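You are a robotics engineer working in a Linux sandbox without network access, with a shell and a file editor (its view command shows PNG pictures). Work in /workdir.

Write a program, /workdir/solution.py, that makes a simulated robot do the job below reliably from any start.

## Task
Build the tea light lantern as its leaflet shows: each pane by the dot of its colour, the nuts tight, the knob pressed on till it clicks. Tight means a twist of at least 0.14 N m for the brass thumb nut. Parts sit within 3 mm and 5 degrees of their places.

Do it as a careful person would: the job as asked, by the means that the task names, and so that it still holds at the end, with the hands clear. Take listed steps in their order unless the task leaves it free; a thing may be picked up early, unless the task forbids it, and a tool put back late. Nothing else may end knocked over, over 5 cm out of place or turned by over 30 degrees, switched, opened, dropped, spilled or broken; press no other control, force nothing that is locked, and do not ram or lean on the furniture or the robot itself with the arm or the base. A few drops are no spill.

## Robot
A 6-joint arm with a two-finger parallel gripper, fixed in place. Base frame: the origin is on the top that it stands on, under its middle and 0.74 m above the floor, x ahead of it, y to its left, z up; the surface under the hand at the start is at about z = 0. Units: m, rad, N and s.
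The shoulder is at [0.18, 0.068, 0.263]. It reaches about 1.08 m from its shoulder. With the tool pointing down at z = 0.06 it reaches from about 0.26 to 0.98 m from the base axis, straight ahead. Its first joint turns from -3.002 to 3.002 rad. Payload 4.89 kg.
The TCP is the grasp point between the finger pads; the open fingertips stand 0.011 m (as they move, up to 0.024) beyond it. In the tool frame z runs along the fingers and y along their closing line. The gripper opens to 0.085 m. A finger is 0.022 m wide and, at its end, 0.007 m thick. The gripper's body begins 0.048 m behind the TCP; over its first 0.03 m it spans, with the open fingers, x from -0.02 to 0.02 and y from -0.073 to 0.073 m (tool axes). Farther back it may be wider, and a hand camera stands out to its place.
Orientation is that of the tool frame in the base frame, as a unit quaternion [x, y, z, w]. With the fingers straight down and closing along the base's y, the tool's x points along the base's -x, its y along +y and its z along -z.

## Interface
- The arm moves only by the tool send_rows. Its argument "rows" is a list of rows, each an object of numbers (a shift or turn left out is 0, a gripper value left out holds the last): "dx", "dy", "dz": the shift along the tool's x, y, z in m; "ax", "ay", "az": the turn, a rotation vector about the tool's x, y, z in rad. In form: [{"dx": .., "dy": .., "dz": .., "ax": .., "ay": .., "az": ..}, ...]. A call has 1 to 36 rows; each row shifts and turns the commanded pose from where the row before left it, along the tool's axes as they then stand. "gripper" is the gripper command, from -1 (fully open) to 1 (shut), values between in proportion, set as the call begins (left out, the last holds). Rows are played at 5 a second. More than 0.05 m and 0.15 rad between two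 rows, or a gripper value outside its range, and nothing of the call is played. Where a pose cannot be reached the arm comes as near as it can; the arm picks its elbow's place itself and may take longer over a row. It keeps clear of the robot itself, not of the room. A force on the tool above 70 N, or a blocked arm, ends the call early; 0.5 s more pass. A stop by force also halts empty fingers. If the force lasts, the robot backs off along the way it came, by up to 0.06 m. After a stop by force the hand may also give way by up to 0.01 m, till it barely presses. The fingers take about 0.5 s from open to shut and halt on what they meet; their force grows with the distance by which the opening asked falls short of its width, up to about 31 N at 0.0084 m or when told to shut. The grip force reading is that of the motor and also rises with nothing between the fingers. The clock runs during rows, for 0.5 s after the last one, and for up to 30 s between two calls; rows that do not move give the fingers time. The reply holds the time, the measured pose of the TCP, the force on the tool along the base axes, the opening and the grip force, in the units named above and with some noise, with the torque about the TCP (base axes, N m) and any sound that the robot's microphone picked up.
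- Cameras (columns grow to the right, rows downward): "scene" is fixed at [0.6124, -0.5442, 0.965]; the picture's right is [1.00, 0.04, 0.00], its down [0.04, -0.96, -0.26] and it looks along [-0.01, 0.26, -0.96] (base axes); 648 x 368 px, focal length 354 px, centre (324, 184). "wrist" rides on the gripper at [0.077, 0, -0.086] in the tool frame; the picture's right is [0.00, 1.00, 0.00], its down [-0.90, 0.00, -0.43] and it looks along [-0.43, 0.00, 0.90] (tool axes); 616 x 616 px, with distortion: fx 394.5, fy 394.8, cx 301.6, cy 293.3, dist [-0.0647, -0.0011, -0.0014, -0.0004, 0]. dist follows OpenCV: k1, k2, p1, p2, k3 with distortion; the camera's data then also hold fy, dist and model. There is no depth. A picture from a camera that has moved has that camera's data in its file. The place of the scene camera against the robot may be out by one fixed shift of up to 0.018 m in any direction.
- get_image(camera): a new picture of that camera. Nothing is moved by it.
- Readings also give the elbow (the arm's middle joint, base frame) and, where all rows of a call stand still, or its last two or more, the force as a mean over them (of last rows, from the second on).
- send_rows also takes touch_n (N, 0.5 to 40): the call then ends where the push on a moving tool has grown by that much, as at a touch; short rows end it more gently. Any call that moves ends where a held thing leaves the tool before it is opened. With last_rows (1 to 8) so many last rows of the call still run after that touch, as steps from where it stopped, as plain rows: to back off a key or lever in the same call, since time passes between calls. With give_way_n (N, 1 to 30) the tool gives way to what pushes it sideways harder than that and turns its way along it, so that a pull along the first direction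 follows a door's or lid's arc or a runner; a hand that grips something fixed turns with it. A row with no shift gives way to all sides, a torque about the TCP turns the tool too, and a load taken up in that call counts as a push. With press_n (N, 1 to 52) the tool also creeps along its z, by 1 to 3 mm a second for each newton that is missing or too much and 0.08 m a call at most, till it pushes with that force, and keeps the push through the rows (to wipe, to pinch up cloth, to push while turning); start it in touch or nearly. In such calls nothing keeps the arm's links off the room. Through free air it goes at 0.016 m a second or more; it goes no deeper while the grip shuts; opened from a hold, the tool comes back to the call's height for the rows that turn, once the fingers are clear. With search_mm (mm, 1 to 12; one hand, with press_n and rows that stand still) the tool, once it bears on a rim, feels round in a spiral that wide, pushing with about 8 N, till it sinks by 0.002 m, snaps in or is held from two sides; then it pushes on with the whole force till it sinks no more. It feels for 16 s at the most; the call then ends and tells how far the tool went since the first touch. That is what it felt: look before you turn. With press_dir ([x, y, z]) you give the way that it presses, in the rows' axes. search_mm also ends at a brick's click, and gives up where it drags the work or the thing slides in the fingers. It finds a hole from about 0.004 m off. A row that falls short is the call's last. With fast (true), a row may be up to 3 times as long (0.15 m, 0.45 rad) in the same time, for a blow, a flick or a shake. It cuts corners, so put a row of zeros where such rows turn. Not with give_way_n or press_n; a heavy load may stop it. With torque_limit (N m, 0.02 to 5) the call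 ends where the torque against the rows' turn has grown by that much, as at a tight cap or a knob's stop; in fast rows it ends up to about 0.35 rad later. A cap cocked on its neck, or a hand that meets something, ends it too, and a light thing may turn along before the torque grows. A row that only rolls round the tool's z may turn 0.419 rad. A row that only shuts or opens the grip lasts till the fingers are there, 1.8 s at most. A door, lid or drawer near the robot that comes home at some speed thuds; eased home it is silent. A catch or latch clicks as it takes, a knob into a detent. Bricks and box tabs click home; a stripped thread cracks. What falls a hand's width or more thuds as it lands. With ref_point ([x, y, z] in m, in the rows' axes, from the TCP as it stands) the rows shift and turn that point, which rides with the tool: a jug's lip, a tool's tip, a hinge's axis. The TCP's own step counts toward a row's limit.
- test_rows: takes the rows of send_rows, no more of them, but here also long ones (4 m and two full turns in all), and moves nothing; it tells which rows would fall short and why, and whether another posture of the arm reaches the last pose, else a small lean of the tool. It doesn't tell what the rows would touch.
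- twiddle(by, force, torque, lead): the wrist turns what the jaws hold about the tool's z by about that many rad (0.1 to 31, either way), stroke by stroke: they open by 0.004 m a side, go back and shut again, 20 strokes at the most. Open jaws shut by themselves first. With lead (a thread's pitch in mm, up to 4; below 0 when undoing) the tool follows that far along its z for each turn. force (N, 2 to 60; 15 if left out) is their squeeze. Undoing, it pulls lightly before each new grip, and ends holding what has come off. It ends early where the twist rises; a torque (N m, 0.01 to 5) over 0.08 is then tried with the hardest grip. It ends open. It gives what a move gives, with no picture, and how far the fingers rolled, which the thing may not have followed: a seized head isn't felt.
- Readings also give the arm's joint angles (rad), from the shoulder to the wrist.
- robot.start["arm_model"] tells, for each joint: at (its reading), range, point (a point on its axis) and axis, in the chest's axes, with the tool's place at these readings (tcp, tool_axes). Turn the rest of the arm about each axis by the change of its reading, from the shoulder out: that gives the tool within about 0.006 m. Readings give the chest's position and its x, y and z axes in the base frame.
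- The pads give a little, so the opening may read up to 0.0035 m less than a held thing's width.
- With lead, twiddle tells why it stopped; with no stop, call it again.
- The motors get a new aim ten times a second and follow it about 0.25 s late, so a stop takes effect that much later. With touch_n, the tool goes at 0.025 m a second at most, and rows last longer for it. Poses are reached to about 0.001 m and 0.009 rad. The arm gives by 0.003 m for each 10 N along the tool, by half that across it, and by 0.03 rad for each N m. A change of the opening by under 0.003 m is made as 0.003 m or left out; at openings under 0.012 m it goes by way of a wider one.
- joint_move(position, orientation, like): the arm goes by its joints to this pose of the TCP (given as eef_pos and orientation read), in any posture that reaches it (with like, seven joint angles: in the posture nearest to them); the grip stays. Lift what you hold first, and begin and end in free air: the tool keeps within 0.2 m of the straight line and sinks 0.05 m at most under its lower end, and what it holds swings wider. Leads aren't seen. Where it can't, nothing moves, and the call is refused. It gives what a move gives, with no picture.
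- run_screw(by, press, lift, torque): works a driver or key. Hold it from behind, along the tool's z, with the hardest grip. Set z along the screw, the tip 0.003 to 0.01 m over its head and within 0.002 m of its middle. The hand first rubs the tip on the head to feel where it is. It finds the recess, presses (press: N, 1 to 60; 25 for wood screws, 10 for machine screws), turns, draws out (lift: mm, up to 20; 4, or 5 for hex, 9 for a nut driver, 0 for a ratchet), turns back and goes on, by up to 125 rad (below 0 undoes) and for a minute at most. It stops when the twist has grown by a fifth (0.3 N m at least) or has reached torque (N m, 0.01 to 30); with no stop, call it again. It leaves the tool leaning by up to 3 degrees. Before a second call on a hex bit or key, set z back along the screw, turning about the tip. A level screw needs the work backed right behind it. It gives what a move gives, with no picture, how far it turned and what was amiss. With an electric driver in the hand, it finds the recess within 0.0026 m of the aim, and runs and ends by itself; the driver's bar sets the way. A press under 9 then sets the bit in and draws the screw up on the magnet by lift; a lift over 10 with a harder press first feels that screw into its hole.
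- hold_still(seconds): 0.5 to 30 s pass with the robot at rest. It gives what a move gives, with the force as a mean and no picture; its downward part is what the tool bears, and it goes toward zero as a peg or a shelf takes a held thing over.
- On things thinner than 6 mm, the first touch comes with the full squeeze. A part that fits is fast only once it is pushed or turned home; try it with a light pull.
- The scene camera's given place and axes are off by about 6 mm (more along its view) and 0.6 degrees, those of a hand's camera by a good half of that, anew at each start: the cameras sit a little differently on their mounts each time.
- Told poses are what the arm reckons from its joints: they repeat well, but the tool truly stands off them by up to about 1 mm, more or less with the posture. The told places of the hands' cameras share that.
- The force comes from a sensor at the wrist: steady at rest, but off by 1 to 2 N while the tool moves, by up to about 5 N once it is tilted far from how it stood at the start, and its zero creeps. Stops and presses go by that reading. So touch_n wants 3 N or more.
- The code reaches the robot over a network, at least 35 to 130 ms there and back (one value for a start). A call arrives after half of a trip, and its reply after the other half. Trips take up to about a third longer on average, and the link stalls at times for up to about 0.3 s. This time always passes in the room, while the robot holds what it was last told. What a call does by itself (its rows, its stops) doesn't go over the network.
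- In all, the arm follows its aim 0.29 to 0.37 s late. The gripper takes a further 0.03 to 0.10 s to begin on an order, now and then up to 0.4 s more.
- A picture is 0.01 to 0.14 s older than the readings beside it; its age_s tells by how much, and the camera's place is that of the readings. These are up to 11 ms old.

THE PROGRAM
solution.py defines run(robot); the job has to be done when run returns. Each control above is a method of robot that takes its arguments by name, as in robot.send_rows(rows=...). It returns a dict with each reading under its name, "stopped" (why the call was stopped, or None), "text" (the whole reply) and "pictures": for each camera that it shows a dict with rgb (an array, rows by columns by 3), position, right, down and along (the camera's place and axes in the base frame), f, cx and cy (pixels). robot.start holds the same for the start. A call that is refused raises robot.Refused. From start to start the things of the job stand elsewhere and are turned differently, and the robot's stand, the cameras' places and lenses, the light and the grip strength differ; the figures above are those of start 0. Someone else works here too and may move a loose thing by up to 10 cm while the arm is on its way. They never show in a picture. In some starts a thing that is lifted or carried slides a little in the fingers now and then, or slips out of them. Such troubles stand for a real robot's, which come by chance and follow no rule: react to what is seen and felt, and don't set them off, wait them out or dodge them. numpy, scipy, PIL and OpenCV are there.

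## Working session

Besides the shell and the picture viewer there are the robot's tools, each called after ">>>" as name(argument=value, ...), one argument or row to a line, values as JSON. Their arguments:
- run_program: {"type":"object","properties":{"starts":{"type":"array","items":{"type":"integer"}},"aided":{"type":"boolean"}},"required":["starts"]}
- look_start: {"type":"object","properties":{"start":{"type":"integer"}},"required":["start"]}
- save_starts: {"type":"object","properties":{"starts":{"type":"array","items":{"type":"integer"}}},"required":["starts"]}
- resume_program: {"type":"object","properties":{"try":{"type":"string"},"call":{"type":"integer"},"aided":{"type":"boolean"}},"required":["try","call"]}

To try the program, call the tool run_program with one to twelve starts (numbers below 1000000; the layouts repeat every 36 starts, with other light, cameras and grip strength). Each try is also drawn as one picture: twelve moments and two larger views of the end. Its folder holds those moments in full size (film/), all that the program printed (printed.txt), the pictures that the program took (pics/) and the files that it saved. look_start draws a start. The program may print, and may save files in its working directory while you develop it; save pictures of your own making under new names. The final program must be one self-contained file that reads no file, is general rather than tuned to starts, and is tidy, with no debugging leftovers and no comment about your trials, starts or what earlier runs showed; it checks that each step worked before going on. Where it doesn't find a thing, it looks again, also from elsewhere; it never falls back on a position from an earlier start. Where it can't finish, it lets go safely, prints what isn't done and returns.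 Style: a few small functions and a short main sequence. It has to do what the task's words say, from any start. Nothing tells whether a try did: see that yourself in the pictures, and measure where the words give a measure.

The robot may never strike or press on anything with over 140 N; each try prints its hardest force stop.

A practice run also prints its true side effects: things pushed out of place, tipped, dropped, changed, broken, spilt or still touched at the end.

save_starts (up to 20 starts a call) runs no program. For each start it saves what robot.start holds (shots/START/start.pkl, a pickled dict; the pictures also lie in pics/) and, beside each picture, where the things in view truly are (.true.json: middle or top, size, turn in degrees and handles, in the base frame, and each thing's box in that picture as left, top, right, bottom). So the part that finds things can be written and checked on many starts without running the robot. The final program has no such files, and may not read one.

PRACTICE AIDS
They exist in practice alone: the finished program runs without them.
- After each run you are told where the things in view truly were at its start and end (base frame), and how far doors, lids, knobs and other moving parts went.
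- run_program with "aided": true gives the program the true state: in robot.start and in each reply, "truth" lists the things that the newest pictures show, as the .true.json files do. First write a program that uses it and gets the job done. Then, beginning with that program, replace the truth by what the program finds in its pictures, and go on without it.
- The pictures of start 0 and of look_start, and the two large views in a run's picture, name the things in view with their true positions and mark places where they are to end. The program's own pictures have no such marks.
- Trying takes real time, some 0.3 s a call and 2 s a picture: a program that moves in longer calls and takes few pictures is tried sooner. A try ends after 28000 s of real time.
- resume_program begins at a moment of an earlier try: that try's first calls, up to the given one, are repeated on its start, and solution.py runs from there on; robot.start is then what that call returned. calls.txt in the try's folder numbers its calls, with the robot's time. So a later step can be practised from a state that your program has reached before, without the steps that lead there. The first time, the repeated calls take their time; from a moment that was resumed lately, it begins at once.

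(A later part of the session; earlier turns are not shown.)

```bash
cd /workdir; cat > sm.sh <<'E'
#!/bin/bash
for d in runs/$1_start*; do echo "== ${d#*_start}: $(grep -c hemmed $d/log.txt)h $(grep -c squared $d/log.txt)q $(grep -c SLID $d/log.txt)s | $(grep -E "TROUBLE|SLIP|left False" $d/log.txt | grep -v 'slipped out' | sed 's/TROUBLE the //; s/ from its place//; s/\] .*/]/' | cut -c1-60 | head -${2:-8} | tr -s ' ' | tr '\n' ';')"; done
E
chmod +x sm.sh; ./sm.sh 025; grep -A22 "grasp tea" runs/025_start48/log.txt | cut -c1-200;  grep -B8 "SLIP" runs/025_start33/log.txt | cut -c1-200
```

```text
== 15: 1h 3q 0s |  861 cowl has gone;
== 33: 1h 2q 0s |  557 SLIP yellow pane at [-363.5 196.4 133.8]; 696 TROUBLE no yellow pane was found;
== 45: 2h 2q 1s |  114 SLIP nut at [103.4 -275.0 111.6]; 198 SLIP coaster at [11.3 238.5 28.4];
== 46: 0h 0q 0s | 
== 48: 1h 0q 1s |  70 SLIP nut at [-58.0 -6.26 140.7]; 216 SLIP tea light at [-18.2 -152.3 44.1]; 281 TROUBLE no tea light was found;
== 49: 2h 0q 0s |  171 fingers met something beside the holder;
== 50: 2h 0q 0s |  64 nut has gone;
== 52: 2h 0q 0s |  772 SLIP nut at [-16.0 1.10 150.7]; 929 SLIP nut at [4.41 -10.7 169.1];
== 53: 1h 0q 3s |  728 SLIP nut at [0.10 -0.18 25.5];
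== 54: 2h 0q 0s |  443 SLIP red pane at [-10.9 10.8 133.6]; 732 SLIP nut at [14.8 20.1 139.6];1021 SLIP knob at [-83.2 -8.44 175.8];
== 55: 1h 0q 0s | 
== 56: 0h 0q 1s |  80 coaster has gone;
 180 grasp tea light 0 [683.6 -82.4 34.7] posture [-0.35 -0.61 297.2] lean 0.00 way 3 opening 56 hold x 0.00
 185   see tea light [-0.29 0.05 0.00] [0.00 0.00 0.00] 0.65 0.94
 193   see tea light [-0.13 -0.08 0.00] [0.00 0.00 0.00] 0.49 0.75
 194   closed 38 36.00 37.10 2.00
 194   hold moved [-0.63 0.28 -0.00] [-0.27 -0.07 0.00] 0.50
 196   seat [0.00 0.00 27.5] -105.12
 200     v36 truth-est (tool axes) [1.85 -0.39 2.97] tilt 0
 200   hold [0.51 -0.02 2.87] [-0.03 0.15 0.00] 0.85 gap 37.10
 200   SLID
 200   lantern [0.05 -0.10 0.00] -0.02 0.61
 206     v37 truth-est (tool axes) [1.40 -0.97 1.06] tilt 0
 206   hold [0.17 -0.03 -0.04] [0.07 0.53 -0.00] 0.92 gap 37.10
 206   lantern [-0.07 -0.28 0.00] 0.04 0.65
 208   miss [-0.24 0.01 1.49] 0
 210   lower 35 True foot [0.27 -0.51 36.1] [-0.40 -0.40 -0.20]
 211   lower 33.50 True foot [0.17 -0.16 33.0] [0.30 -0.30 0.10]
 214     stop [665.7 -234.0 61.9] gap 36.70 stopped in row 12: the force on the tool changed by as much as was asked; the commanded pose now lies on the r 
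 214   lower 21.50 False foot [0.38 -0.12 23.6] [0.30 -0.30 1.80]
 216 SLIP tea light at [-18.2 -152.3 44.1] 36.00 35.90 0.00
 216 TROUBLE the tea light slipped out of the fingers
 216 .0001, -0.0001, 0.2629] | chest axes: [[1.0, 0.0, 0.0], [0.0, 1.0, 0.0], [0.0, 0.0, 1.0]]
 224   see post [1.16 -0.48 0.00] [0.00 0.00 -0.08] 0.69 0.88
 224 candidates
 541   lower 30.00 True foot [169.0 207.5 30.1] [-1.10 0.40 -0.90]
 542   miss [0.28 0.38 -2.48] 0
 545   lower 6.00 True foot [169.3 207.8 5.78] [-1.10 0.60 -1.10]
 546     stop [506.3 -227.4 69.8] gap 2.90 stopped in row 5: the force on the tool changed by as much as was asked; the commanded pose now lies on the ro 
 546   lower -12.00 False foot [169.3 207.2 5.37] [-0.70 0.30 -0.20]
 552   squared up [-0.35 -0.00 64.6] 0.02 1
 554   seat [-0.00 -48.0 20.5] 180.00
 557     stop [582.2 -339.7 204.3] gap 0.00 stopped in row 8: the held thing left the tool; the commanded pose is now the measured one heard: thud
 557 SLIP yellow pane at [-363.5 196.4 133.8] 0.00 0.00 19.00
```

```bash
cd /workdir && grep -h "closed 38" runs/024_*/log.txt runs/025_*/log.txt runs/020_*/log.txt| awk '{printf "%s/%s/%s ",$4,$5,$6}'; echo; grep -B4 -A12 "beside the holder" runs/025_start49/log.txt | cut -c1-170; grep -h -B1 -A1 "SLID" runs/025_*/log.txt runs/024_*/log.txt| grep hold | cut -c1-100; grep -h -A1 "left" runs/025_*/log.txt | grep left | awk '{print $(NF-1),$NF}' | sort | head -12 | tr '\n' ';'
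```

```text
36.00/37.30/3.00 36.00/37.60/5.30 36.00/37.10/1.90 36.00/37.60/2.70 36.00/37.60/3.70 36.00/37.50/3.70 36.00/37.60/2.80 36.00/37.70/3.40 36.00/37.60/5.30 36.00/37.60/2.10 36.00/37.10/2.40 36.00/38.00/4.40 36.00/37.10/2.00 36.00/38.10/3.80 36.00/37.60/3.70 36.00/37.60/4.90 36.00/37.60/3.10 36.00/37.60/5.20 36.00/38.00/5.60 36.00/37.60/3.10 36.00/37.90/3.70 36.00/42.20/3.10 36.00/37.30/3.10 36.00/37.60/5.10 36.00/37.50/4.20 36.00/37.60/2.40 36.00/38.00/3.40 36.00/37.20/2.40 36.00/37.50/4.30 36.00/37.60/2.50 36.00/37.50/3.30 36.00/37.60/3.30 36.00/37.70/3.30 
 158 CHECKPOINT 1 real 158.71 cpu 17.51 MB 269
 158 grasp holder 0 [373.4 -1.18 28.3] posture [-0.45 0.86 628.5] lean 0.00 way 3 opening 62 hold x 0.00
 164   see holder [-0.58 0.25 0.00] [0.00 0.00 0.00] 0.61 1.00
 171     stop [373.8 -0.20 32.2] gap 62.10 stopped in row 4: the force on the tool changed by as much as was asked; the commanded pose now lies on the ro 
 171 TROUBLE the fingers met something beside the holder
 179   see frame [-1.05 0.35 0.00] [0.00 0.00 -0.03] 0.70 0.80
 179   see post [-0.54 0.34 0.00] [0.00 0.00 -1.37] 0.53 0.99
 179   see holder [-0.34 -0.05 0.00] [0.00 0.00 0.00] 0.81 1.00
 179 candidates
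 179 grasp holder 0 [372.5 -0.99 28.3] posture [-0.45 -0.45 629.6] lean 0.00 way 3 opening 62 hold x 0.00
 183   see holder [-0.06 -0.05 0.00] [0.00 0.00 0.00] 0.61 1.00
 190   see holder [0.45 0.37 0.00] [0.00 0.00 0.00] 0.54 1.00
 191   closed 44 39.00 43.50 20.60
 191   hold moved [-0.17 0.35 -0.00] [0.02 -0.00 0.00] 0.49
 193   seat [0.00 0.00 25.5] -89.73
 197     v31 truth-est (tool axes) [-0.21 0.51 0.40] tilt 0
 197   hold [-0.01 -0.01 0.01] [0.00 0.00 0.00] 0.78 gap 43.50
 473   hold [-4.64 -0.07 2.51] [0.06 -4.92 -0.04] 0.84 gap 20.20
 200   hold [0.51 -0.02 2.87] [-0.03 0.15 0.00] 0.85 gap 37.10
 318   hold [-0.15 -0.14 -2.20] [0.13 0.32 -0.08] 0.84 gap 19.90
 382   hold [4.09 -0.14 0.49] [0.13 4.00 0.01] 0.80 gap 19.90
 696   hold [-0.10 -0.21 4.30] [0.37 -0.78 -0.02] 0.68 gap 30.00
 803   hold [1.34 -0.03 -1.27] [-0.00 1.37 0.00] 0.60 gap 22.00
 266   hold [2.40 0.27 0.53] [-0.23 2.33 0.05] 0.86 gap 20.00
 270   hold [-2.25 -0.48 1.25] [0.49 -2.20 -0.01] 0.89 gap 20.00
0.29 True;0.30 True;0.31 True;0.32 True;0.32 True;0.34 True;0.34 True;0.38 True;0.39 True;0.39 True;0.39 True;0.39 True;
```

```bash
cd /workdir && wc -l src/* && cat src/a_geometry.py src/b_shapes.py
```

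```text
   97 src/a_geometry.py
  206 src/b_shapes.py
  122 src/c_arm.py
  335 src/d_vision.py
  275 src/e_bench.py
  416 src/f_work.py
  135 src/g_main.py
 1586 total
"""Builds the tea light lantern of the leaflet with the wrist camera and the sense of touch.

Lengths are in millimetres, angles in radians and poses are 4 x 4 matrices in the base frame.
"""
import contextlib
import copy
import functools
import heapq
import itertools

import cv2
import numpy as np
from numpy.linalg import inv, norm
from scipy.optimize import least_squares
from scipy.spatial.transform import Rotation

PI = np.pi
DEG = PI / 180
UP = np.array([0.0, 0.0, 1.0])


class Trouble(Exception):
    """A step did not work out."""


# ---------------------------------------------------------------- poses

def pose(shift=(0, 0, 0), turn=(0, 0, 0)):
    matrix = np.eye(4)
    matrix[:3, :3] = cv2.Rodrigues(np.array(turn, float))[0]
    matrix[:3, 3] = shift
    return matrix


def flat(x=0.0, y=0.0, z=0.0, yaw=0.0):
    return pose((x, y, z), (0, 0, yaw))


def pointing(point, yaw, lean=0.0):
    """Tool pose with the fingers down, leant towards the heading; the camera trails behind."""
    return flat(*point, yaw) @ pose(turn=(0, PI - lean, 0))


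def raised(matrix, height):
    return flat(z=height) @ matrix


def apply(matrix, points):
    return np.asarray(points, float) @ matrix[:3, :3].T + matrix[:3, 3]


def turn_of(matrix):
    return Rotation.from_matrix(matrix[:3, :3]).as_rotvec()


def yaw_of(matrix):
    return np.arctan2(matrix[1, 0], matrix[0, 0])


def tilt_of(matrix):
    return np.arccos(np.clip(matrix[2, 2], -1, 1))


def wrap(angle):
    return (angle + PI) % (2 * PI) - PI


def unit(vectors):
    return vectors / (norm(vectors, axis=-1, keepdims=True) + 1e-12)


def heading(yaw):
    return np.array([np.cos(yaw), np.sin(yaw), 0.0])


def bearing(point):
    return np.arctan2(point[1], point[0])


def swing(start, end):
    """The shortest turn that takes one direction into another."""
    axis = np.cross(start, end)
    return unit(axis) * np.arctan2(norm(axis), start @ end)


def best_first(options, judge):
    """Yields the arguments of (cost, arguments) options by rising cost.

    The judge adds to a cost or rules the option out with None; it is asked only as far as that matters.
    """
    queue = sorted((cost, index, False) for index, (cost, _) in enumerate(options))
    while queue:
        cost, index, judged = heapq.heappop(queue)
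        if judged:
            yield options[index][1]
        elif (extra := judge(*options[index][1])) is not None:
            heapq.heappush(queue, (cost + extra, index, True))


# ---------------------------------------------------------------- shapes

def circle(radius, x=0, y=0, count=48):
    angles = np.arange(count) * 2 * PI / count
    return np.c_[x + radius * np.cos(angles), y + radius * np.sin(angles)]


def oblong(half_x, half_y, x=0, y=0):
    return np.array([(-1, -1), (1, -1), (1, 1), (-1, 1)]) * (half_x, half_y) + (x, y)


def edge_points(start, end, face, other_face):
    """Evenly spaced rows of point, direction and the normals of the two faces that meet there."""
    start, end, face, other_face = (np.reshape(array, (-1, 3)) for array in (start, end, face, other_face))
    ends = np.cumsum(norm(end - start, axis=1))
    stations = np.arange(0.9, ends[-1], 2.1)
    index = np.searchsorted(ends, stations)
    direction = unit(end - start)[index]
    points = end[index] - direction * (ends[index] - stations)[:, None]
    return np.hstack([points, direction, face[index], other_face[index]])


class Body:
    """An outline that is scaled along a profile of (scale, height) pairs."""

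    def __init__(self, outline, profile, x=0, y=0):
        self.centre, self.half = np.array([x, y]), np.abs(outline).max(0)
        self.round = len(outline) > 20
        self.profile = np.array(profile, float)
        rings = np.array([np.c_[outline * scale + (x, y), np.full(len(outline), z)]
                          for scale, z in [(0, profile[0][1]), *profile, (0, profile[-1][1])]])
        beside = np.roll(rings, -1, 1)
        faces = unit(np.cross(beside[1:] - rings[:-1], rings[1:] - beside[:-1]))
        self.edges = np.vstack([
            edge_points(rings[1:-1], beside[1:-1], faces[:-1], faces[1:]),
            edge_points(rings[1:-2], rings[2:-1], faces[1:-1], np.roll(faces, 1, 1)[1:-1])])

    def distance(self, points):
        """About how far the points lie outside; hollows count as filled."""
        offset, z = np.abs(points[..., :2] - self.centre), points[..., 2]
        nearest = np.full(z.shape, np.inf)
        for (scale0, z0), (scale1, z1) in zip(self.profile, self.profile[1:]):
            if z1 > z0:
                scale = np.interp(z, (z0, z1), (scale0, scale1))
                aside = (np.hypot(offset[..., 0], offset[..., 1]) - scale * self.half[0] if self.round else
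                         np.maximum(offset[..., 0] - scale * self.half[0], offset[..., 1] - scale * self.half[1]))
                nearest = np.minimum(nearest, np.maximum(aside, np.maximum(z0 - z, z - z1)))
        return nearest


def turned(*profile, x=0, y=0):
    return Body(circle(1), profile, x, y)


def prism(outline, bottom, top):
    return Body(np.array(outline, float), [(1, bottom), (1, top)])


def mark(outline, z, normal=UP):
    """The edges of a hole or a dot in a level face."""
    points = np.c_[outline, np.full(len(outline), z)]
    normals = np.tile(normal, (len(points), 1))
    return edge_points(points, np.roll(points, -1, 0), normals, normals * 0)


class Shape:
    """A kind of part, standing on its origin. It looks the same again after a turn by its period.

    Its grip is its width between the pads, the height of the fingertips on it and the least height of their corners.
    """

    def __init__(self, name, colour, bodies, marks=(), period=0.0, grip=None):
        self.name, self.colour, self.bodies, self.period, self.grip = name, colour, bodies, period, grip
        self.part, self.tilt = self, 0
        self.edges = np.vstack([body.edges for body in bodies] + list(marks))
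        self.radius = norm(self.edges[:, :2], axis=1).max()
        self.height = bodies[0].profile[:, 1].max()
        steps = np.linspace(-0.75, 0.75, 5)
        points = np.array(list(itertools.product(steps, steps, (0.3, 0.5, 0.7)))) * abs(bodies[0].edges[:, :3]).max(0)
        self.inside = points[bodies[0].distance(points) < 0]

    def distance(self, points):
        return np.min([body.distance(points) for body in self.bodies], axis=0)

    def outline(self, eye):
        """Points and directions of the edges that face an eye."""
        point, direction, face, other_face = np.split(self.edges, 4, axis=1)
        front, other_front = (((eye - point) * normal).sum(1) > 0 for normal in (face, other_face))
        sharp = (face * other_face).sum(1) < 0.8
        shown = (front != other_front) | (sharp & front)
        return point[shown], direction[shown]


class Tipped(Shape):
    """A part that has tipped over towards its x by some degrees. It is gripped at its waist, a height on its axis."""

    def __init__(self, part, tilt, waist, width):
        super().__init__(part.name, part.colour, [prism(oblong(10, 10), 0, POST.height)] if part is POST else part.bodies,
                         period=0 if tilt == 180 else PI if part is POST else 2 * PI)
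        edges = self.edges if part is POST else part.edges
        turn = pose(turn=(0, tilt * DEG, 0)) @ flat(z=-waist)
        self.part, self.tilt, self.waist = part, tilt, waist
        self.rest = raised(turn, -apply(turn, edges[:, :3])[:, 2].min())
        self.edges = (edges.reshape(-1, 3) @ turn[:3, :3].T).reshape(-1, 12) + np.r_[self.rest[:3, 3], np.zeros(9)]
        self.radius, self.height = norm(self.edges[:, :2], axis=1).max(), self.edges[:, 2].max()
        self.inside = apply(self.rest, self.inside)
        self.grip = (width, apply(self.rest, UP * waist)[2] - 4.5, 1.5)

    def distance(self, points):
        return super().distance(apply(inv(self.rest), points))


ROD, ROD_TOP, PLATE_TOP, DOT = 48, 112, 20, 62
CORNERS = [(ROD, ROD), (-ROD, ROD), (-ROD, -ROD), (ROD, -ROD)]
SIDES = [(1, 0), (0, 1), (-1, 0), (0, -1)]
PANE_COLOURS = ("red", "yellow", "green", "blue")

BASE = Shape("base", "slate", period=PI / 2,
             bodies=[prism(oblong(72, 72), 0, PLATE_TOP)]
             + [turned((2.8, PLATE_TOP), (2.8, ROD_TOP - 1), (2, ROD_TOP), x=x, y=y) for x, y in CORNERS],
             marks=[mark(circle(6.5, DOT * x, DOT * y, 16), PLATE_TOP) for x, y in SIDES]
             + [mark(oblong(11.2, 11.2, x, y), PLATE_TOP) for x, y in CORNERS] + [mark(circle(29.2), PLATE_TOP)])
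COASTER = Shape("coaster", "cork", [turned((28, 0), (28, 13), (23, 13), (23, 8))], grip=(56, 6.5, 1.5))
HOLDER = Shape("holder", "brass", [turned((22, 0), (22, 13), (20.5, 13), (20.5, 2))], grip=(44, 6.5, 1.5))
TEA_LIGHT = Shape("tea light", "wax", [turned((19, 0), (19, 18))], grip=(38, 12, 8))
POST = Shape("post", "walnut", period=2 * PI, grip=(20, 50, 46), marks=[mark(circle(3.6, count=16), 78)],
             bodies=[prism([(-10, -10), (-2.25, -10), (-2.25, -4.8), (2.25, -4.8), (2.25, -10), (10, -10), (10, 10),
                            (-10, 10), (-10, 2.25), (-4.8, 2.25), (-4.8, -2.25), (-10, -2.25)], 0, 78)])
PANES = [Shape(colour + " pane", colour, [prism(oblong(42, 1.5), 0, 72)], period=PI, grip=(3, 41, 37))
         for colour in PANE_COLOURS]
PANE_CORNER = Shape("lower corner of a pane, seen edge on", None, PANES[0].bodies)
PANE_CORNER.edges = np.array([(-42.0, 0, 0, 0, 1, 0, -1, 0, 0, 0, 0, -1)])
FRAME = Shape("frame", "walnut", [prism(oblong(61, 61), 0, 10)], period=PI / 2, grip=(30, 1.5, 1.5),
              marks=[mark(circle(32.5), 10)] + [mark(circle(3.9, x, y, 16), 10) for x, y in CORNERS])
NUT = Shape("nut", "brass", [turned((7, 0), (7, 7), (11, 7.7), (11, 16), (8, 18))], grip=(22, 5, 1.5),
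            marks=[mark(circle(3.4, count=16), 0, -UP)])
COWL = Shape("cowl", "copper", [turned((31.3, 0), (31.3, 6.5), (37, 6.5), (37, 7.5), (14, 22), (14, 40), (12.5, 42),
                                       (3, 42), (3, 50))], grip=(28, 24, 22))
KNOB = Shape("knob", "walnut", [turned((8, 0), (8, 9), (10.8, 10.6), (12, 16.5), (11, 22), (7, 25.7))], grip=(24, 8, 3),
             marks=[mark(circle(3.4, count=16), 0, -UP)])
RACK = Shape("a pane's share of the rack", "cork", [prism(oblong(52, 19), 0, 20)])
LYING_POST = Tipped(POST, 90, 39, 20)
FALLEN = [LYING_POST, *[Tipped(NUT, tilt, 12, 22) for tilt in (70, 90, 180)],
          *[Tipped(KNOB, tilt, 16.5, 24) for tilt in (73, 80, 87, 180)]]


class Thing:
    """A shape at a pose."""

    def __init__(self, shape, place):
        self.shape, self.pose = shape, place

    def distance(self, points):
        return self.shape.distance(apply(inv(self.pose), points))

    def middle(self):
        return apply(self.pose, UP * self.shape.height / 2)


class Lantern(Shape):
    """The base with all that has been built on it."""

    def __init__(self):
        super().__init__("lantern", BASE.colour, BASE.bodies, period=BASE.period)
        self.edges, self.parts = BASE.edges, []

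    def add(self, shape, seat):
        self.parts.append(Thing(shape, seat))
        if shape in (FRAME, COWL):
            self.edges = np.vstack([self.edges, shape.edges + np.r_[seat[:3, 3], np.zeros(9)]])

    def distance(self, points):
        return np.min([part.distance(points) for part in [BASE, *self.parts]], axis=0)

    def top(self):
        return max([ROD_TOP] + [part.pose[2, 3] + part.shape.height for part in self.parts])


def block(corners, x_from, x_to, spacing):
    """Points all through a four-cornered figure in the tool's y and z that is drawn out along its x."""
    a, b, c, d = np.array(corners, float)
    xs, across, along = (np.linspace(0, 1, int(length / spacing) + 2)
                         for length in (x_to - x_from, norm(b - a), norm(d - a)))
    figure = [(a + (b - a) * u) * (1 - v) + (d + (c - d) * u) * v for u in across for v in along]
    return np.array([(x_from + (x_to - x_from) * x, *point) for x in xs for point in figure])


@functools.cache
def fingers(gap):
    """The convex pieces of the fingers and the palm as points in the tool frame."""
    half, tip = gap / 2, fingertip(gap)
    finger = [block([(half, tip), (half + 8, tip), (half + 8, tip - 38), (half, tip - 38)], -11, 11, 5),
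              block([(half + 8, tip - 4), (half + 15, tip - 9), (half + 17, tip - 47), (half, tip - 38)], -11, 11, 6),
              block([(half, tip - 39), (half + 36, tip - 47), (half / 2 + 54, -72), (14, -62)], -19, 19, 8)]
    return finger + [piece * (1, -1, 1) for piece in finger] + [block(oblong(40, 20, 0, -72), -20, 20, 8)]


HAND_BODY = np.vstack([block(oblong(42, 50, 0, -138), -42, 42, 20), block(oblong(22, 25, 0, -104), 56, 106, 12),
                       block(oblong(22, 23, 0, -92), -76, -38, 12)])


def fingertip(gap):
    """How far the fingertips stand beyond the grasp point."""
    return np.interp(gap, (0, 30, 60, 85), (24, 24, 19.3, 11))
```

```bash
cd /workdir && cat src/c_arm.py src/d_vision.py
```

```text
# ---------------------------------------------------------------- arm

FIRST_AXIS, SHOULDER_Z, WRIST_SIDE, WRIST_LINK, WRIST_TO_TCP, STRETCH = 60, 263, 134, 100, 242, 812
ROLL_LIMIT = 3.0
FULL_GAP = 85
HOUSING = 55 * unit(np.array(list(itertools.product((-1, 0, 1), repeat=3))))


def wrist_axes(tool):
    """The first joint, the middle of the wrist and the directions of the two links that lead up to it."""
    wrist = tool[:3, 3] - WRIST_TO_TCP * tool[:3, 2]
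    offset = wrist[:2] - (FIRST_AXIS, 0)
    first = bearing(offset) - np.arcsin(min(1, WRIST_SIDE / norm(offset)))
    side = heading(first + PI / 2)
    return first, wrist, side, unit(np.cross(tool[:3, 2], side))


def posture(tool):
    """The first joint, the last joint and the reach to spare at a tool pose."""
    first, wrist, side, link = wrist_axes(tool)
    roll = np.arctan2(np.cross(link, -tool[:3, 0]) @ tool[:3, 2], link @ -tool[:3, 0])
    return first, roll, STRETCH - norm(wrist - (FIRST_AXIS, 0, SHOULDER_Z) - WRIST_SIDE * side - WRIST_LINK * link)


def hand_points(tool, gap):
    """Points of the fingers, the hand and the housings of the wrist at a tool pose."""
    _, wrist, side, link = wrist_axes(tool)
    housings = wrist - np.array([(0, 0), (50, 0), (WRIST_LINK, 0), (WRIST_LINK, 65), (WRIST_LINK, 130)]) @ (link, side)
    return np.vstack([apply(tool, np.vstack([*fingers(round(gap)), HAND_BODY])), *(housings[:, None] + HOUSING)])


def reachable(tool):
    _, roll, spare = posture(tool)
    return abs(roll) < ROLL_LIMIT and spare > 0


def between(start, end, step, turn_step):
    """Poses along a straight line, rolling the way round that the last joint allows."""
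    lean = swing(start[:3, 2], end[:3, 2])
    roll = yaw_of(inv(pose(turn=lean) @ start) @ end)
    (first0, roll0, _), (first1, roll1, _) = posture(start), posture(end)
    roll += 2 * PI * round((roll1 - roll0 - wrap(first1 - first0) - roll) / (2 * PI))
    shift = end[:3, 3] - start[:3, 3]
    count = int(max(1, np.ceil(norm(shift) / step), np.ceil(np.hypot(norm(lean), roll) / turn_step)))
    poses = []
    for part in np.arange(1, count + 1) / count:
        poses.append(pose(turn=lean * part) @ start @ flat(yaw=roll * part))
        poses[-1][:3, 3] = start[:3, 3] + shift * part
    return poses


class Arm:
    """Moves the tool and keeps the latest readings."""

    def __init__(self, robot):
        self.robot = robot
        self.sounds, self.asked = "", FULL_GAP
        self.act(robot.start)

    def read(self, reply):
        self.reply = reply
        self.pose = pose(np.array(reply["eef_pos"]) * 1000, Rotation.from_quat(reply["orientation"]).as_rotvec())
        self.gap = reply["finger_gap"] * 1000
        self.sounds += "".join(line for line in reply["text"].splitlines() if line.startswith("heard"))
        return reply

    def act(self, reply):
        """Takes over from a call that has left the tool where it saw fit."""
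        self.read(reply)
        self.aim = self.pose
        return reply

    def rows(self, goals, step, turn_step):
        rows, last = [], self.aim
        for goal in goals:
            for target in between(last, goal, step, turn_step):
                change = inv(last) @ target
                values = np.r_[change[:3, 3] / 1000, turn_of(change)]
                rows.append(dict(zip(("dx", "dy", "dz", "ax", "ay", "az"), values.tolist())))
                last = target
        return rows

    def can_pass(self, *goals):
        return "would fall short" not in self.robot.test_rows(rows=self.rows(goals, 150, 0.7)[:36])["text"]

    def move(self, *goals, step=40, turn_step=0.14, **options):
        """Goes through the goals in straight lines; tells whether it got to the last one."""
        rows = self.rows(goals, step, turn_step)
        for first in range(0, len(rows), 36):
            reply = self.read(self.robot.send_rows(rows=rows[first:first + 36], **options))
            if reply["stopped"] or "out of reach" in reply["text"]:
                self.aim = self.pose
                return False
        self.aim = goals[-1]
        return True

    def settle(self):
        """Takes out what the tool stands off its aim by more than the drive's own grain."""
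        goal = self.aim
        for _ in range(3):
            shift = self.pose[:3, 3] - goal[:3, 3]
            turn = turn_of(self.pose @ inv(goal))
            shift, turn = shift * (abs(shift) > 0.65), turn * (abs(turn) > 0.006)
            if not shift.any() and not turn.any():
                break
            self.aim = pose(turn=turn) @ goal
            self.aim[:3, 3] = goal[:3, 3] + shift
            if not self.move(goal):
                break

    def grip(self, gap):
        """Sets the opening and waits till the fingers are there or press on something."""
        self.asked = float(np.clip(gap, 0, FULL_GAP))
        self.read(self.robot.send_rows(rows=[{"dz": 0.0}], gripper=1 - 2 * self.asked / FULL_GAP))
        if abs(self.gap - self.asked) > 2 and self.reply["grasp_force"] < 10:
            self.read(self.robot.hold_still(seconds=1.0))

    def empty(self):
        """Whether nothing keeps the fingers from the opening asked."""
        return self.gap < self.asked + (0.25 if self.reply["grasp_force"] > 0.8 else 1.2)


# ---------------------------------------------------------------- pictures

def camera_pose(picture):
    told = np.eye(4)
    told[:3, :3] = Rotation.from_matrix(np.c_[picture["right"], picture["down"], picture["along"]]).as_matrix()
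    told[:3, 3] = np.array(picture["position"]) * 1000
    return told


class View:
    """One picture of the wrist camera, taken from a tool pose with the camera at its seat on the hand."""

    def __init__(self, picture, tool, seat, gap, wood):
        self.tool, self.pose = tool, tool @ seat
        self.focus = np.array([picture["f"], picture.get("fy", picture["f"])])
        self.middle = np.array([picture["cx"], picture["cy"]])
        self.lens = picture.get("dist", np.zeros(5))
        self.image = cv2.GaussianBlur(picture["rgb"].astype(np.float32), (0, 0), 0.7)
        logs = np.log(self.image + 8)
        self.tones = np.dstack([logs.mean(2), -np.diff(logs)]) - wood.astype(np.float32)
        self.masks = {}
        along_x, along_y = (cv2.Sobel(logs, cv2.CV_32F, *order) / 8 for order in ((1, 0), (0, 1)))
        xx, yy, xy = (along_x ** 2).sum(2), (along_y ** 2).sum(2), (along_x * along_y).sum(2)
        self.grain = np.dstack([xx - yy, 2 * xy]) / (xx + yy + 0.002)[..., None]
        self.open = np.ones(self.image.shape[:2], np.uint8)
        for piece in fingers(round(gap) + 2):
            cv2.fillConvexPoly(self.open, cv2.convexHull(self.project(piece, inv(seat)).astype(np.int32)), 0)
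        self.open = cv2.erode(self.open, np.ones((7, 7)), borderValue=0)
        self.rgb = picture["rgb"]  # dev

    def mask(self, colour):
        if colour not in self.masks:
            (hue_from, hue_to), (pale, strong), (dark, bright) = COLOURS[colour]
            light, red, yellow = cv2.split(self.tones)
            strength, hue = cv2.cartToPolar(red, yellow, angleInDegrees=True)
            self.masks[colour] = np.uint8(((hue - hue_from) % 360 <= hue_to - hue_from) & (pale <= strength)
                                          & (strength < strong) & (dark < light) & (light < bright))
        return self.masks[colour]

    def table_only(self):
        """A light copy that keeps no more than where the bare table shows."""
        light = copy.copy(self)
        light.masks, light.image, light.tones, light.grain = {"table": self.mask("table")}, None, None, None
        return light

    def project(self, points, to_camera=None):
        local = apply(inv(self.pose) if to_camera is None else to_camera, points)
        x, y = (np.clip(local[..., k] / np.maximum(local[..., 2], 1), -1.5, 1.5) for k in (0, 1))
        k1, k2, p1, p2, k3 = self.lens
        square = x * x + y * y
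        gain = 1 + square * (k1 + square * (k2 + square * k3))
        return np.stack([x * gain + 2 * p1 * x * y + p2 * (square + 2 * x * x),
                         y * gain + 2 * p2 * x * y + p1 * (square + 2 * y * y)], -1) * self.focus + self.middle

    def shows(self, pixels):
        return sample(self.open, pixels, cv2.INTER_NEAREST) > 0

    def edges(self, shape, place, others=(), most=600):
        """The edges of a shape that nothing hides, in the shape's own frame; of those that crowd, the nearest."""
        eye = (inv(place) @ self.pose)[:3, 3]
        points, directions = shape.outline(eye)
        distances = norm(points - eye, axis=1)
        order = np.argsort(distances)
        cells = self.project(apply(place, points[order])) // (2 * self.focus[0] / distances.mean())
        kept = np.sort(order[np.unique(cells @ (1, 10000), return_index=True)[1]])
        points, directions = (array[kept[::len(kept) // most + 1]] for array in (points, directions))
        rays = points[:, None] + unit(eye - points)[:, None] * (np.arange(1, 42) ** 1.3)[:, None]
        free = self.shows(self.project(apply(place, points))) & (shape.distance(rays).min(1) > -0.15)
        rays = apply(place, rays)
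        for other in others:
            near = free & (norm(rays[..., :2] - other.pose[:2, 3], axis=2).min(1) < other.shape.radius + 30)
            if near.any():
                free[near] = other.distance(rays[near]).min(1) > 0.8
        return points[free], directions[free]

    def normals(self, points, directions):
        pixels = self.project(points)
        return pixels, unit(self.project(points + 0.1 * directions) - pixels)[:, ::-1] * (1, -1)

    def agreement(self, pixels, normals):
        """How well the picture's edges run across the normals at these pixels, from -1 to 1."""
        grain = sample(self.grain, pixels)
        return grain[..., 0] * (normals[:, 0] ** 2 - normals[:, 1] ** 2) + grain[..., 1] * 2 * normals.prod(1)

    def snap(self, pixels, normals, reach):
        """Moves each pixel along its normal onto the clearest edge; tells also which found one."""
        steps = np.arange(-reach - 1, reach + 1.1, 0.5)
        lines = pixels[:, None] + normals[:, None] * steps[:, None]
        beside = normals[:, None, ::-1] * (1, -1)
        profile = sum(sample(self.image, lines + k * beside, cv2.INTER_CUBIC) for k in (-1, 0, 1)) / 3
        slope, steps = norm(profile[:, 2:] - profile[:, :-2], axis=2), steps[1:-1]
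        peaks = (slope[:, 1:-1] >= slope[:, 2:]) & (slope[:, 1:-1] >= slope[:, :-2]) & (slope[:, 1:-1] > 3)
        best = np.argmax(peaks * (slope ** 0.5 * np.exp(-0.5 * (steps / reach) ** 2))[:, 1:-1], axis=1) + 1
        left, top, right = (slope[np.arange(len(best)), best + k] for k in (-1, 0, 1))
        offset = steps[best] + 0.25 * (left - right) / np.minimum(left - 2 * top + right, -1e-6)
        return pixels + normals * offset[:, None], peaks.any(1)


def sample(image, pixels, method=cv2.INTER_LINEAR):
    shape = pixels.shape[:-1]
    if not pixels.size:
        return np.zeros(shape + image.shape[2:])
    values = cv2.remap(image, pixels.reshape(-1, shape[-1], 2).astype(np.float32), None, method)
    return values.reshape(shape + image.shape[2:])


def match(views, shape, place, reach, turns=(0.0,), others=(), axes=None):
    """The pose at which a shape's edges fit best, and how well they do.

    The shape is slid along the x and y of the axes and turned about their z; by default they lie level.
    """
    axes = flat(*place[:3, 3]) if axes is None else axes
    steps = np.linspace(-reach, reach, 2 * min(16, int(reach * 1.6)) + 1)
    shifts = np.array(list(itertools.product(steps, steps)))
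    best, best_score = place, -1.0
    for turn in turns:
        trial = axes @ flat(yaw=turn) @ inv(axes) @ place
        total, count = np.zeros(len(shifts)), 30
        for view in views:
            points, directions = view.edges(shape, trial, others, 150)
            points = apply(trial, points)
            pixels, normals = view.normals(points, directions @ trial[:3, :3].T)
            drift = np.array([view.project(points + axis) - pixels for axis in axes[:3, :2].T])
            total += view.agreement(pixels + np.tensordot(shifts, drift, 1), normals).sum(1)
            count += len(points)
        if total.max() / count > best_score:
            best, best_score = pose(axes[:3, :2] @ shifts[total.argmax()]) @ trial, total.max() / count
    return best, best_score


def fit_edges(views, shape, to_camera, changes, spread, others, reaches):
    """The small changes that lay a shape's edges onto the pictures' edges.

    to_camera(changes, view) is the shape's pose in that camera; spread tells how large each change may be.
    """
    for reach in reaches:
        pairs = []
        for view in views:
            place = view.pose @ to_camera(changes, view)
            points, directions = view.edges(shape, place, others)
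            pixels, normals = view.normals(apply(place, points), directions @ place[:3, :3].T)
            pixels, found = view.snap(pixels, normals, reach)
            pairs.append((view, points[found], pixels[found], normals[found]))

        def misses(values):
            across = np.concatenate([((view.project(points, to_camera(values, view)) - pixels) * normals).sum(1)
                                     for view, points, pixels, normals in pairs])
            scale = max(0.4, reach / 5)
            return np.r_[np.sign(across) * np.sqrt(np.log1p((across / scale) ** 2)), values / spread]

        changes = least_squares(misses, changes, x_scale=spread, max_nfev=12).x
    return changes


def refine(views, shape, place, spread, others=(), axes=None, reaches=(3, 2, 1.5)):
    """Fits a pose to a fraction of a pixel; spread bounds the shifts along the axes and the turns about them."""
    axes = place if axes is None else axes
    free = np.nonzero(spread)[0]

    def moved(changes):
        values = np.zeros(6)
        values[free] = changes
        return axes @ pose(values[:3], values[3:]) @ inv(axes) @ place

    return moved(fit_edges(views, shape, lambda changes, view: inv(view.pose) @ moved(changes),
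                           np.zeros(len(free)), np.array(spread)[free], others, reaches))


class Imprint:
    """The edges of a thing just where one picture shows them, to be looked for in later pictures."""

    def __init__(self, view, shape, place):
        points, directions = view.edges(shape, place)
        to_camera = inv(view.pose) @ place
        pixels, normals = view.normals(apply(place, points), directions @ place[:3, :3].T)
        snapped, found = view.snap(pixels, normals, 2.5)
        found &= view.agreement(snapped, normals) > 0.25
        shifts = (snapped - pixels) / view.focus * apply(to_camera, points)[:, 2:]
        self.points, self.directions = (points + shifts @ to_camera[:2, :3])[found], directions[found]

    def outline(self, eye):
        return self.points, self.directions

    def distance(self, points):
        return np.ones(points.shape[:-1])


def follow(view, imprint, hold):
    """Where a held thing is now, after any slide or swivel between the pads, and how well it fits there.

    Of the changes that explain the picture, a small one and one straight down are preferred.
    """
    place, closing = view.tool @ hold, view.tool[:3, 1]
    pads = flat(*apply(view.tool, (0, 0, 15)), bearing(closing) + PI / 2) @ pose(turn=(PI / 2, 0, 0))
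    points, directions = view.edges(imprint, place, most=120)
    slides = np.array(list(itertools.product(np.arange(-10, 10.1, 0.5), np.arange(-18, 6.1, 0.75))))
    shifts, unlikely = slides @ pads[:3, :2].T, abs(slides) @ (0.025, 0.004)
    best, best_score = place, -1.0
    for turn in np.arange(-12, 12.1, 0.75) * DEG:
        trial = pads @ flat(yaw=turn) @ inv(pads) @ place
        _, normals = view.normals(apply(trial, points), directions @ trial[:3, :3].T)
        scores = view.agreement(view.project(apply(trial, points) + shifts[:, None]), normals).mean(1)
        scores -= unlikely + 0.5 * abs(turn)
        if scores.max() > best_score:
            best, best_score = pose(shifts[scores.argmax()]) @ trial, scores.max()
    place = refine([view], imprint, best, (0.04, 0.3, 0.1, 0.003, 0.003, 0.004), axes=pads)
    return inv(view.tool) @ place, best_score


def calibrate(views, base):
    """Fits the base and the camera's seat on the hand to pictures from all round the base."""
    def to_camera(changes, view):
        return inv(view.pose @ pose(changes[:3], changes[3:6])) @ base @ pose(changes[6:9], changes[9:])

    def misses(changes):
        return np.r_[np.ravel([view.project(plate, to_camera(changes, view)) - pixels
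                               for view, pixels in zip(views, seen)]), changes / spread]

    spread = np.array([5, 5, 5, 0.02, 0.02, 0.02, 10, 10, 0.3, 0.001, 0.001, 0.1])
    plate = np.c_[CORNERS, np.full(4, PLATE_TOP)]
    seen = [view.project(apply(match([view], BASE, base, 32, np.arange(-6, 7, 1.5) * DEG)[0], plate)) for view in views]
    rough = least_squares(misses, np.zeros(12), x_scale=spread, loss="cauchy", f_scale=4).x
    changes = fit_edges(views, BASE, to_camera, rough, spread, (), (8, 5, 3, 2, 1.5))
    return pose(changes[:3], changes[3:6]), base @ pose(changes[6:9], changes[9:])


# ---------------------------------------------------------------- finding things

# Hue in degrees, saturation and brightness of each material, all taken against the table's wood.
COLOURS = {"table": ((-180, 180), (0, 0.075), (-1.2, 0.7)),
           "slate": ((-140, -100), (0.25, 0.55), (-2.0, -0.2)),
           "wax": ((-150, -105), (0.13, 0.3), (-0.1, 2)),
           "cork": ((36, 62), (0.14, 0.32), (-0.8, 0.3)),
           "walnut": ((-60, 36), (0.11, 0.42), (-3, -0.25)),
           "copper": ((15, 45), (0.33, 1.0), (-3, 2)),
           "brass": ((66, 115), (0.25, 3), (-3, 2)),
           "red": ((-35, 36), (0.38, 3), (-3, 2)),
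           "yellow": ((68, 98), (0.25, 3), (-3, 2)),
           "green": ((98, 205), (0.22, 3), (-3, 0)),
           "blue": ((-116, -55), (0.22, 3), (-3, 0))}
DOT_TONES = {"red": (0.75, -0.2), "yellow": (0.06, 0.75), "green": (-0.65, 0.25), "blue": (-0.57, -0.8)}
WOOD = np.array([4.85, 0.12, 0.27])
MAP_SPAN, MAP_CELL = 1300, 10.0


def colour_share(views, colour, points):
    """At each point, the share of the pictures showing it that have this colour there, and their number."""
    hits = count = np.zeros(points.shape[:-1], np.float32)
    for view in views:
        pixels = view.project(points)
        shown = view.shows(pixels)
        hits, count = hits + sample(view.mask(colour), pixels) * shown, count + shown
    return hits / np.maximum(count, 1), count


def open_table(views, things):
    """A map of the table as far as it shows bare or bears known things, with the gaps that small things leave."""
    steps = np.arange(-MAP_SPAN, MAP_SPAN, MAP_CELL)
    grid = np.dstack([*np.meshgrid(steps, steps), np.zeros((len(steps),) * 2)])
    bare = colour_share(views, "table", grid)[0] > 0.3
    for thing in things:
        bare |= norm(grid[..., :2] - thing.pose[:2, 3], axis=2) < thing.shape.radius
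    for operation, size in ((cv2.MORPH_OPEN, 3), (cv2.MORPH_CLOSE, 15)):
        bare = cv2.morphologyEx(np.uint8(bare), operation, cv2.getStructuringElement(cv2.MORPH_ELLIPSE, (size, size)))
    return bare


def spots(views, shape, centre, span, level):
    """Yields the likeliest places for a shape, going by its colour alone."""
    steps = np.arange(-span, span, 2.5)
    grid = np.dstack([*np.meshgrid(centre[0] + steps, centre[1] + steps), np.full((len(steps),) * 2, level)])
    heights = {max(shape.height * 0.9, shape.height - 9), shape.height * 0.45}
    filled = np.prod([colour_share(views, shape.colour, grid + UP * z)[0] for z in heights], axis=0)
    size = shape.radius / 2.5 * (0.3 if shape in (*PANES, LYING_POST) else 0.5)
    peaks = cv2.GaussianBlur(filled, (0, 0), size) - cv2.GaussianBlur(filled, (0, 0), size * 2)
    while peaks.max() > 0.025:
        peak = grid[np.unravel_index(peaks.argmax(), peaks.shape)]
        near = norm(grid - peak, axis=2) < shape.radius * 1.3
        spot = np.average(grid[near], 0, np.maximum(peaks[near] - 0.5 * peaks.max(), 0))
        peaks[norm(grid - spot, axis=2) < shape.radius * 1.5] = 0
        yield spot


def facing(views, point, most=3):
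    """The pictures that show a point best."""
    showing = [view for view in views if view.shows(view.project(point + np.c_[oblong(8, 8), np.zeros(4)])).all()]
    return sorted(showing, key=lambda view: norm(view.pose[:3, 3] - point))[:most]


def search(views, shape, place, reach, others=()):
    """The best fit of a shape near a place, however it is turned, and how well it fits."""
    turns = np.arange(0, PI / 2 if shape is POST else shape.period, 3.5 / shape.radius) if shape.period else (0,)
    place, _ = match(views, shape, place, reach, turns, others)
    return locate(views, shape, place, others)


def locate(views, shape, place, others=(), reach=5):
    """The exact pose of a shape that stands about at a place, and how well it fits there. A pane leans in its slot."""
    turns = np.arange(-3, 4) / shape.radius if shape.period else (0,)
    trials = [place]
    if shape in PANES:
        slot = flat(*apply(place, 7 * UP), yaw_of(place))
        trials = [slot @ pose(turn=(lean * DEG, 0, 0)) @ flat(z=-7) for lean in (-6, -3, 0, 3, 6)]
    place, _ = max((match(views, shape, trial, reach, turns, others) for trial in trials), key=lambda fit: fit[1])
    place = refine(views, shape, place, (3, 3, 0, 0.03 * (shape in PANES), 0, 0.1 * bool(shape.period)), others)
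    if shape is POST:
        place = max((place @ flat(yaw=k * PI / 2) for k in range(4)), key=lambda turn: grooves_show(views, turn))
    return match(views, shape, place, 0, others=others)


def grooves_show(views, place):
    """How much the two places on a post's top where its grooves should be differ from the wood beside them."""
    notch, wood = oblong(0.8, 0.8, -7.3), np.vstack([oblong(0.8, 0.8, -7, y) for y in (-5.3, 5.3)])
    return sum(norm(tone([view], side, notch, POST.height) - tone([view], side, wood, POST.height))
               for view in views for side in (place, place @ flat(yaw=PI / 2)))


def has_colour(views, shape, place):
    """Whether the pictures show a shape's colour at a pose; for a pane, more of it than of any other pane's."""
    shares = {colour: colour_share(views, colour, apply(place, shape.inside))[0].mean()
              for colour in (PANE_COLOURS if shape in PANES else [shape.colour])}
    return shares[shape.colour] == max(shares.values()) > (0.15 if shape in PANES else 0.4)


def tone(views, place, outline, z):
    """The typical colour along a level outline."""
    points = apply(place, np.c_[outline, np.full(len(outline), z)])
    return np.median(np.vstack([sample(view.tones, view.project(points)) for view in views]), axis=0)


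def nearest_turn(place, before, period):
    """A pose turned by whole periods to be most like an earlier one."""
    return place @ flat(yaw=-round(yaw_of(inv(before) @ place) / period) * period)
```

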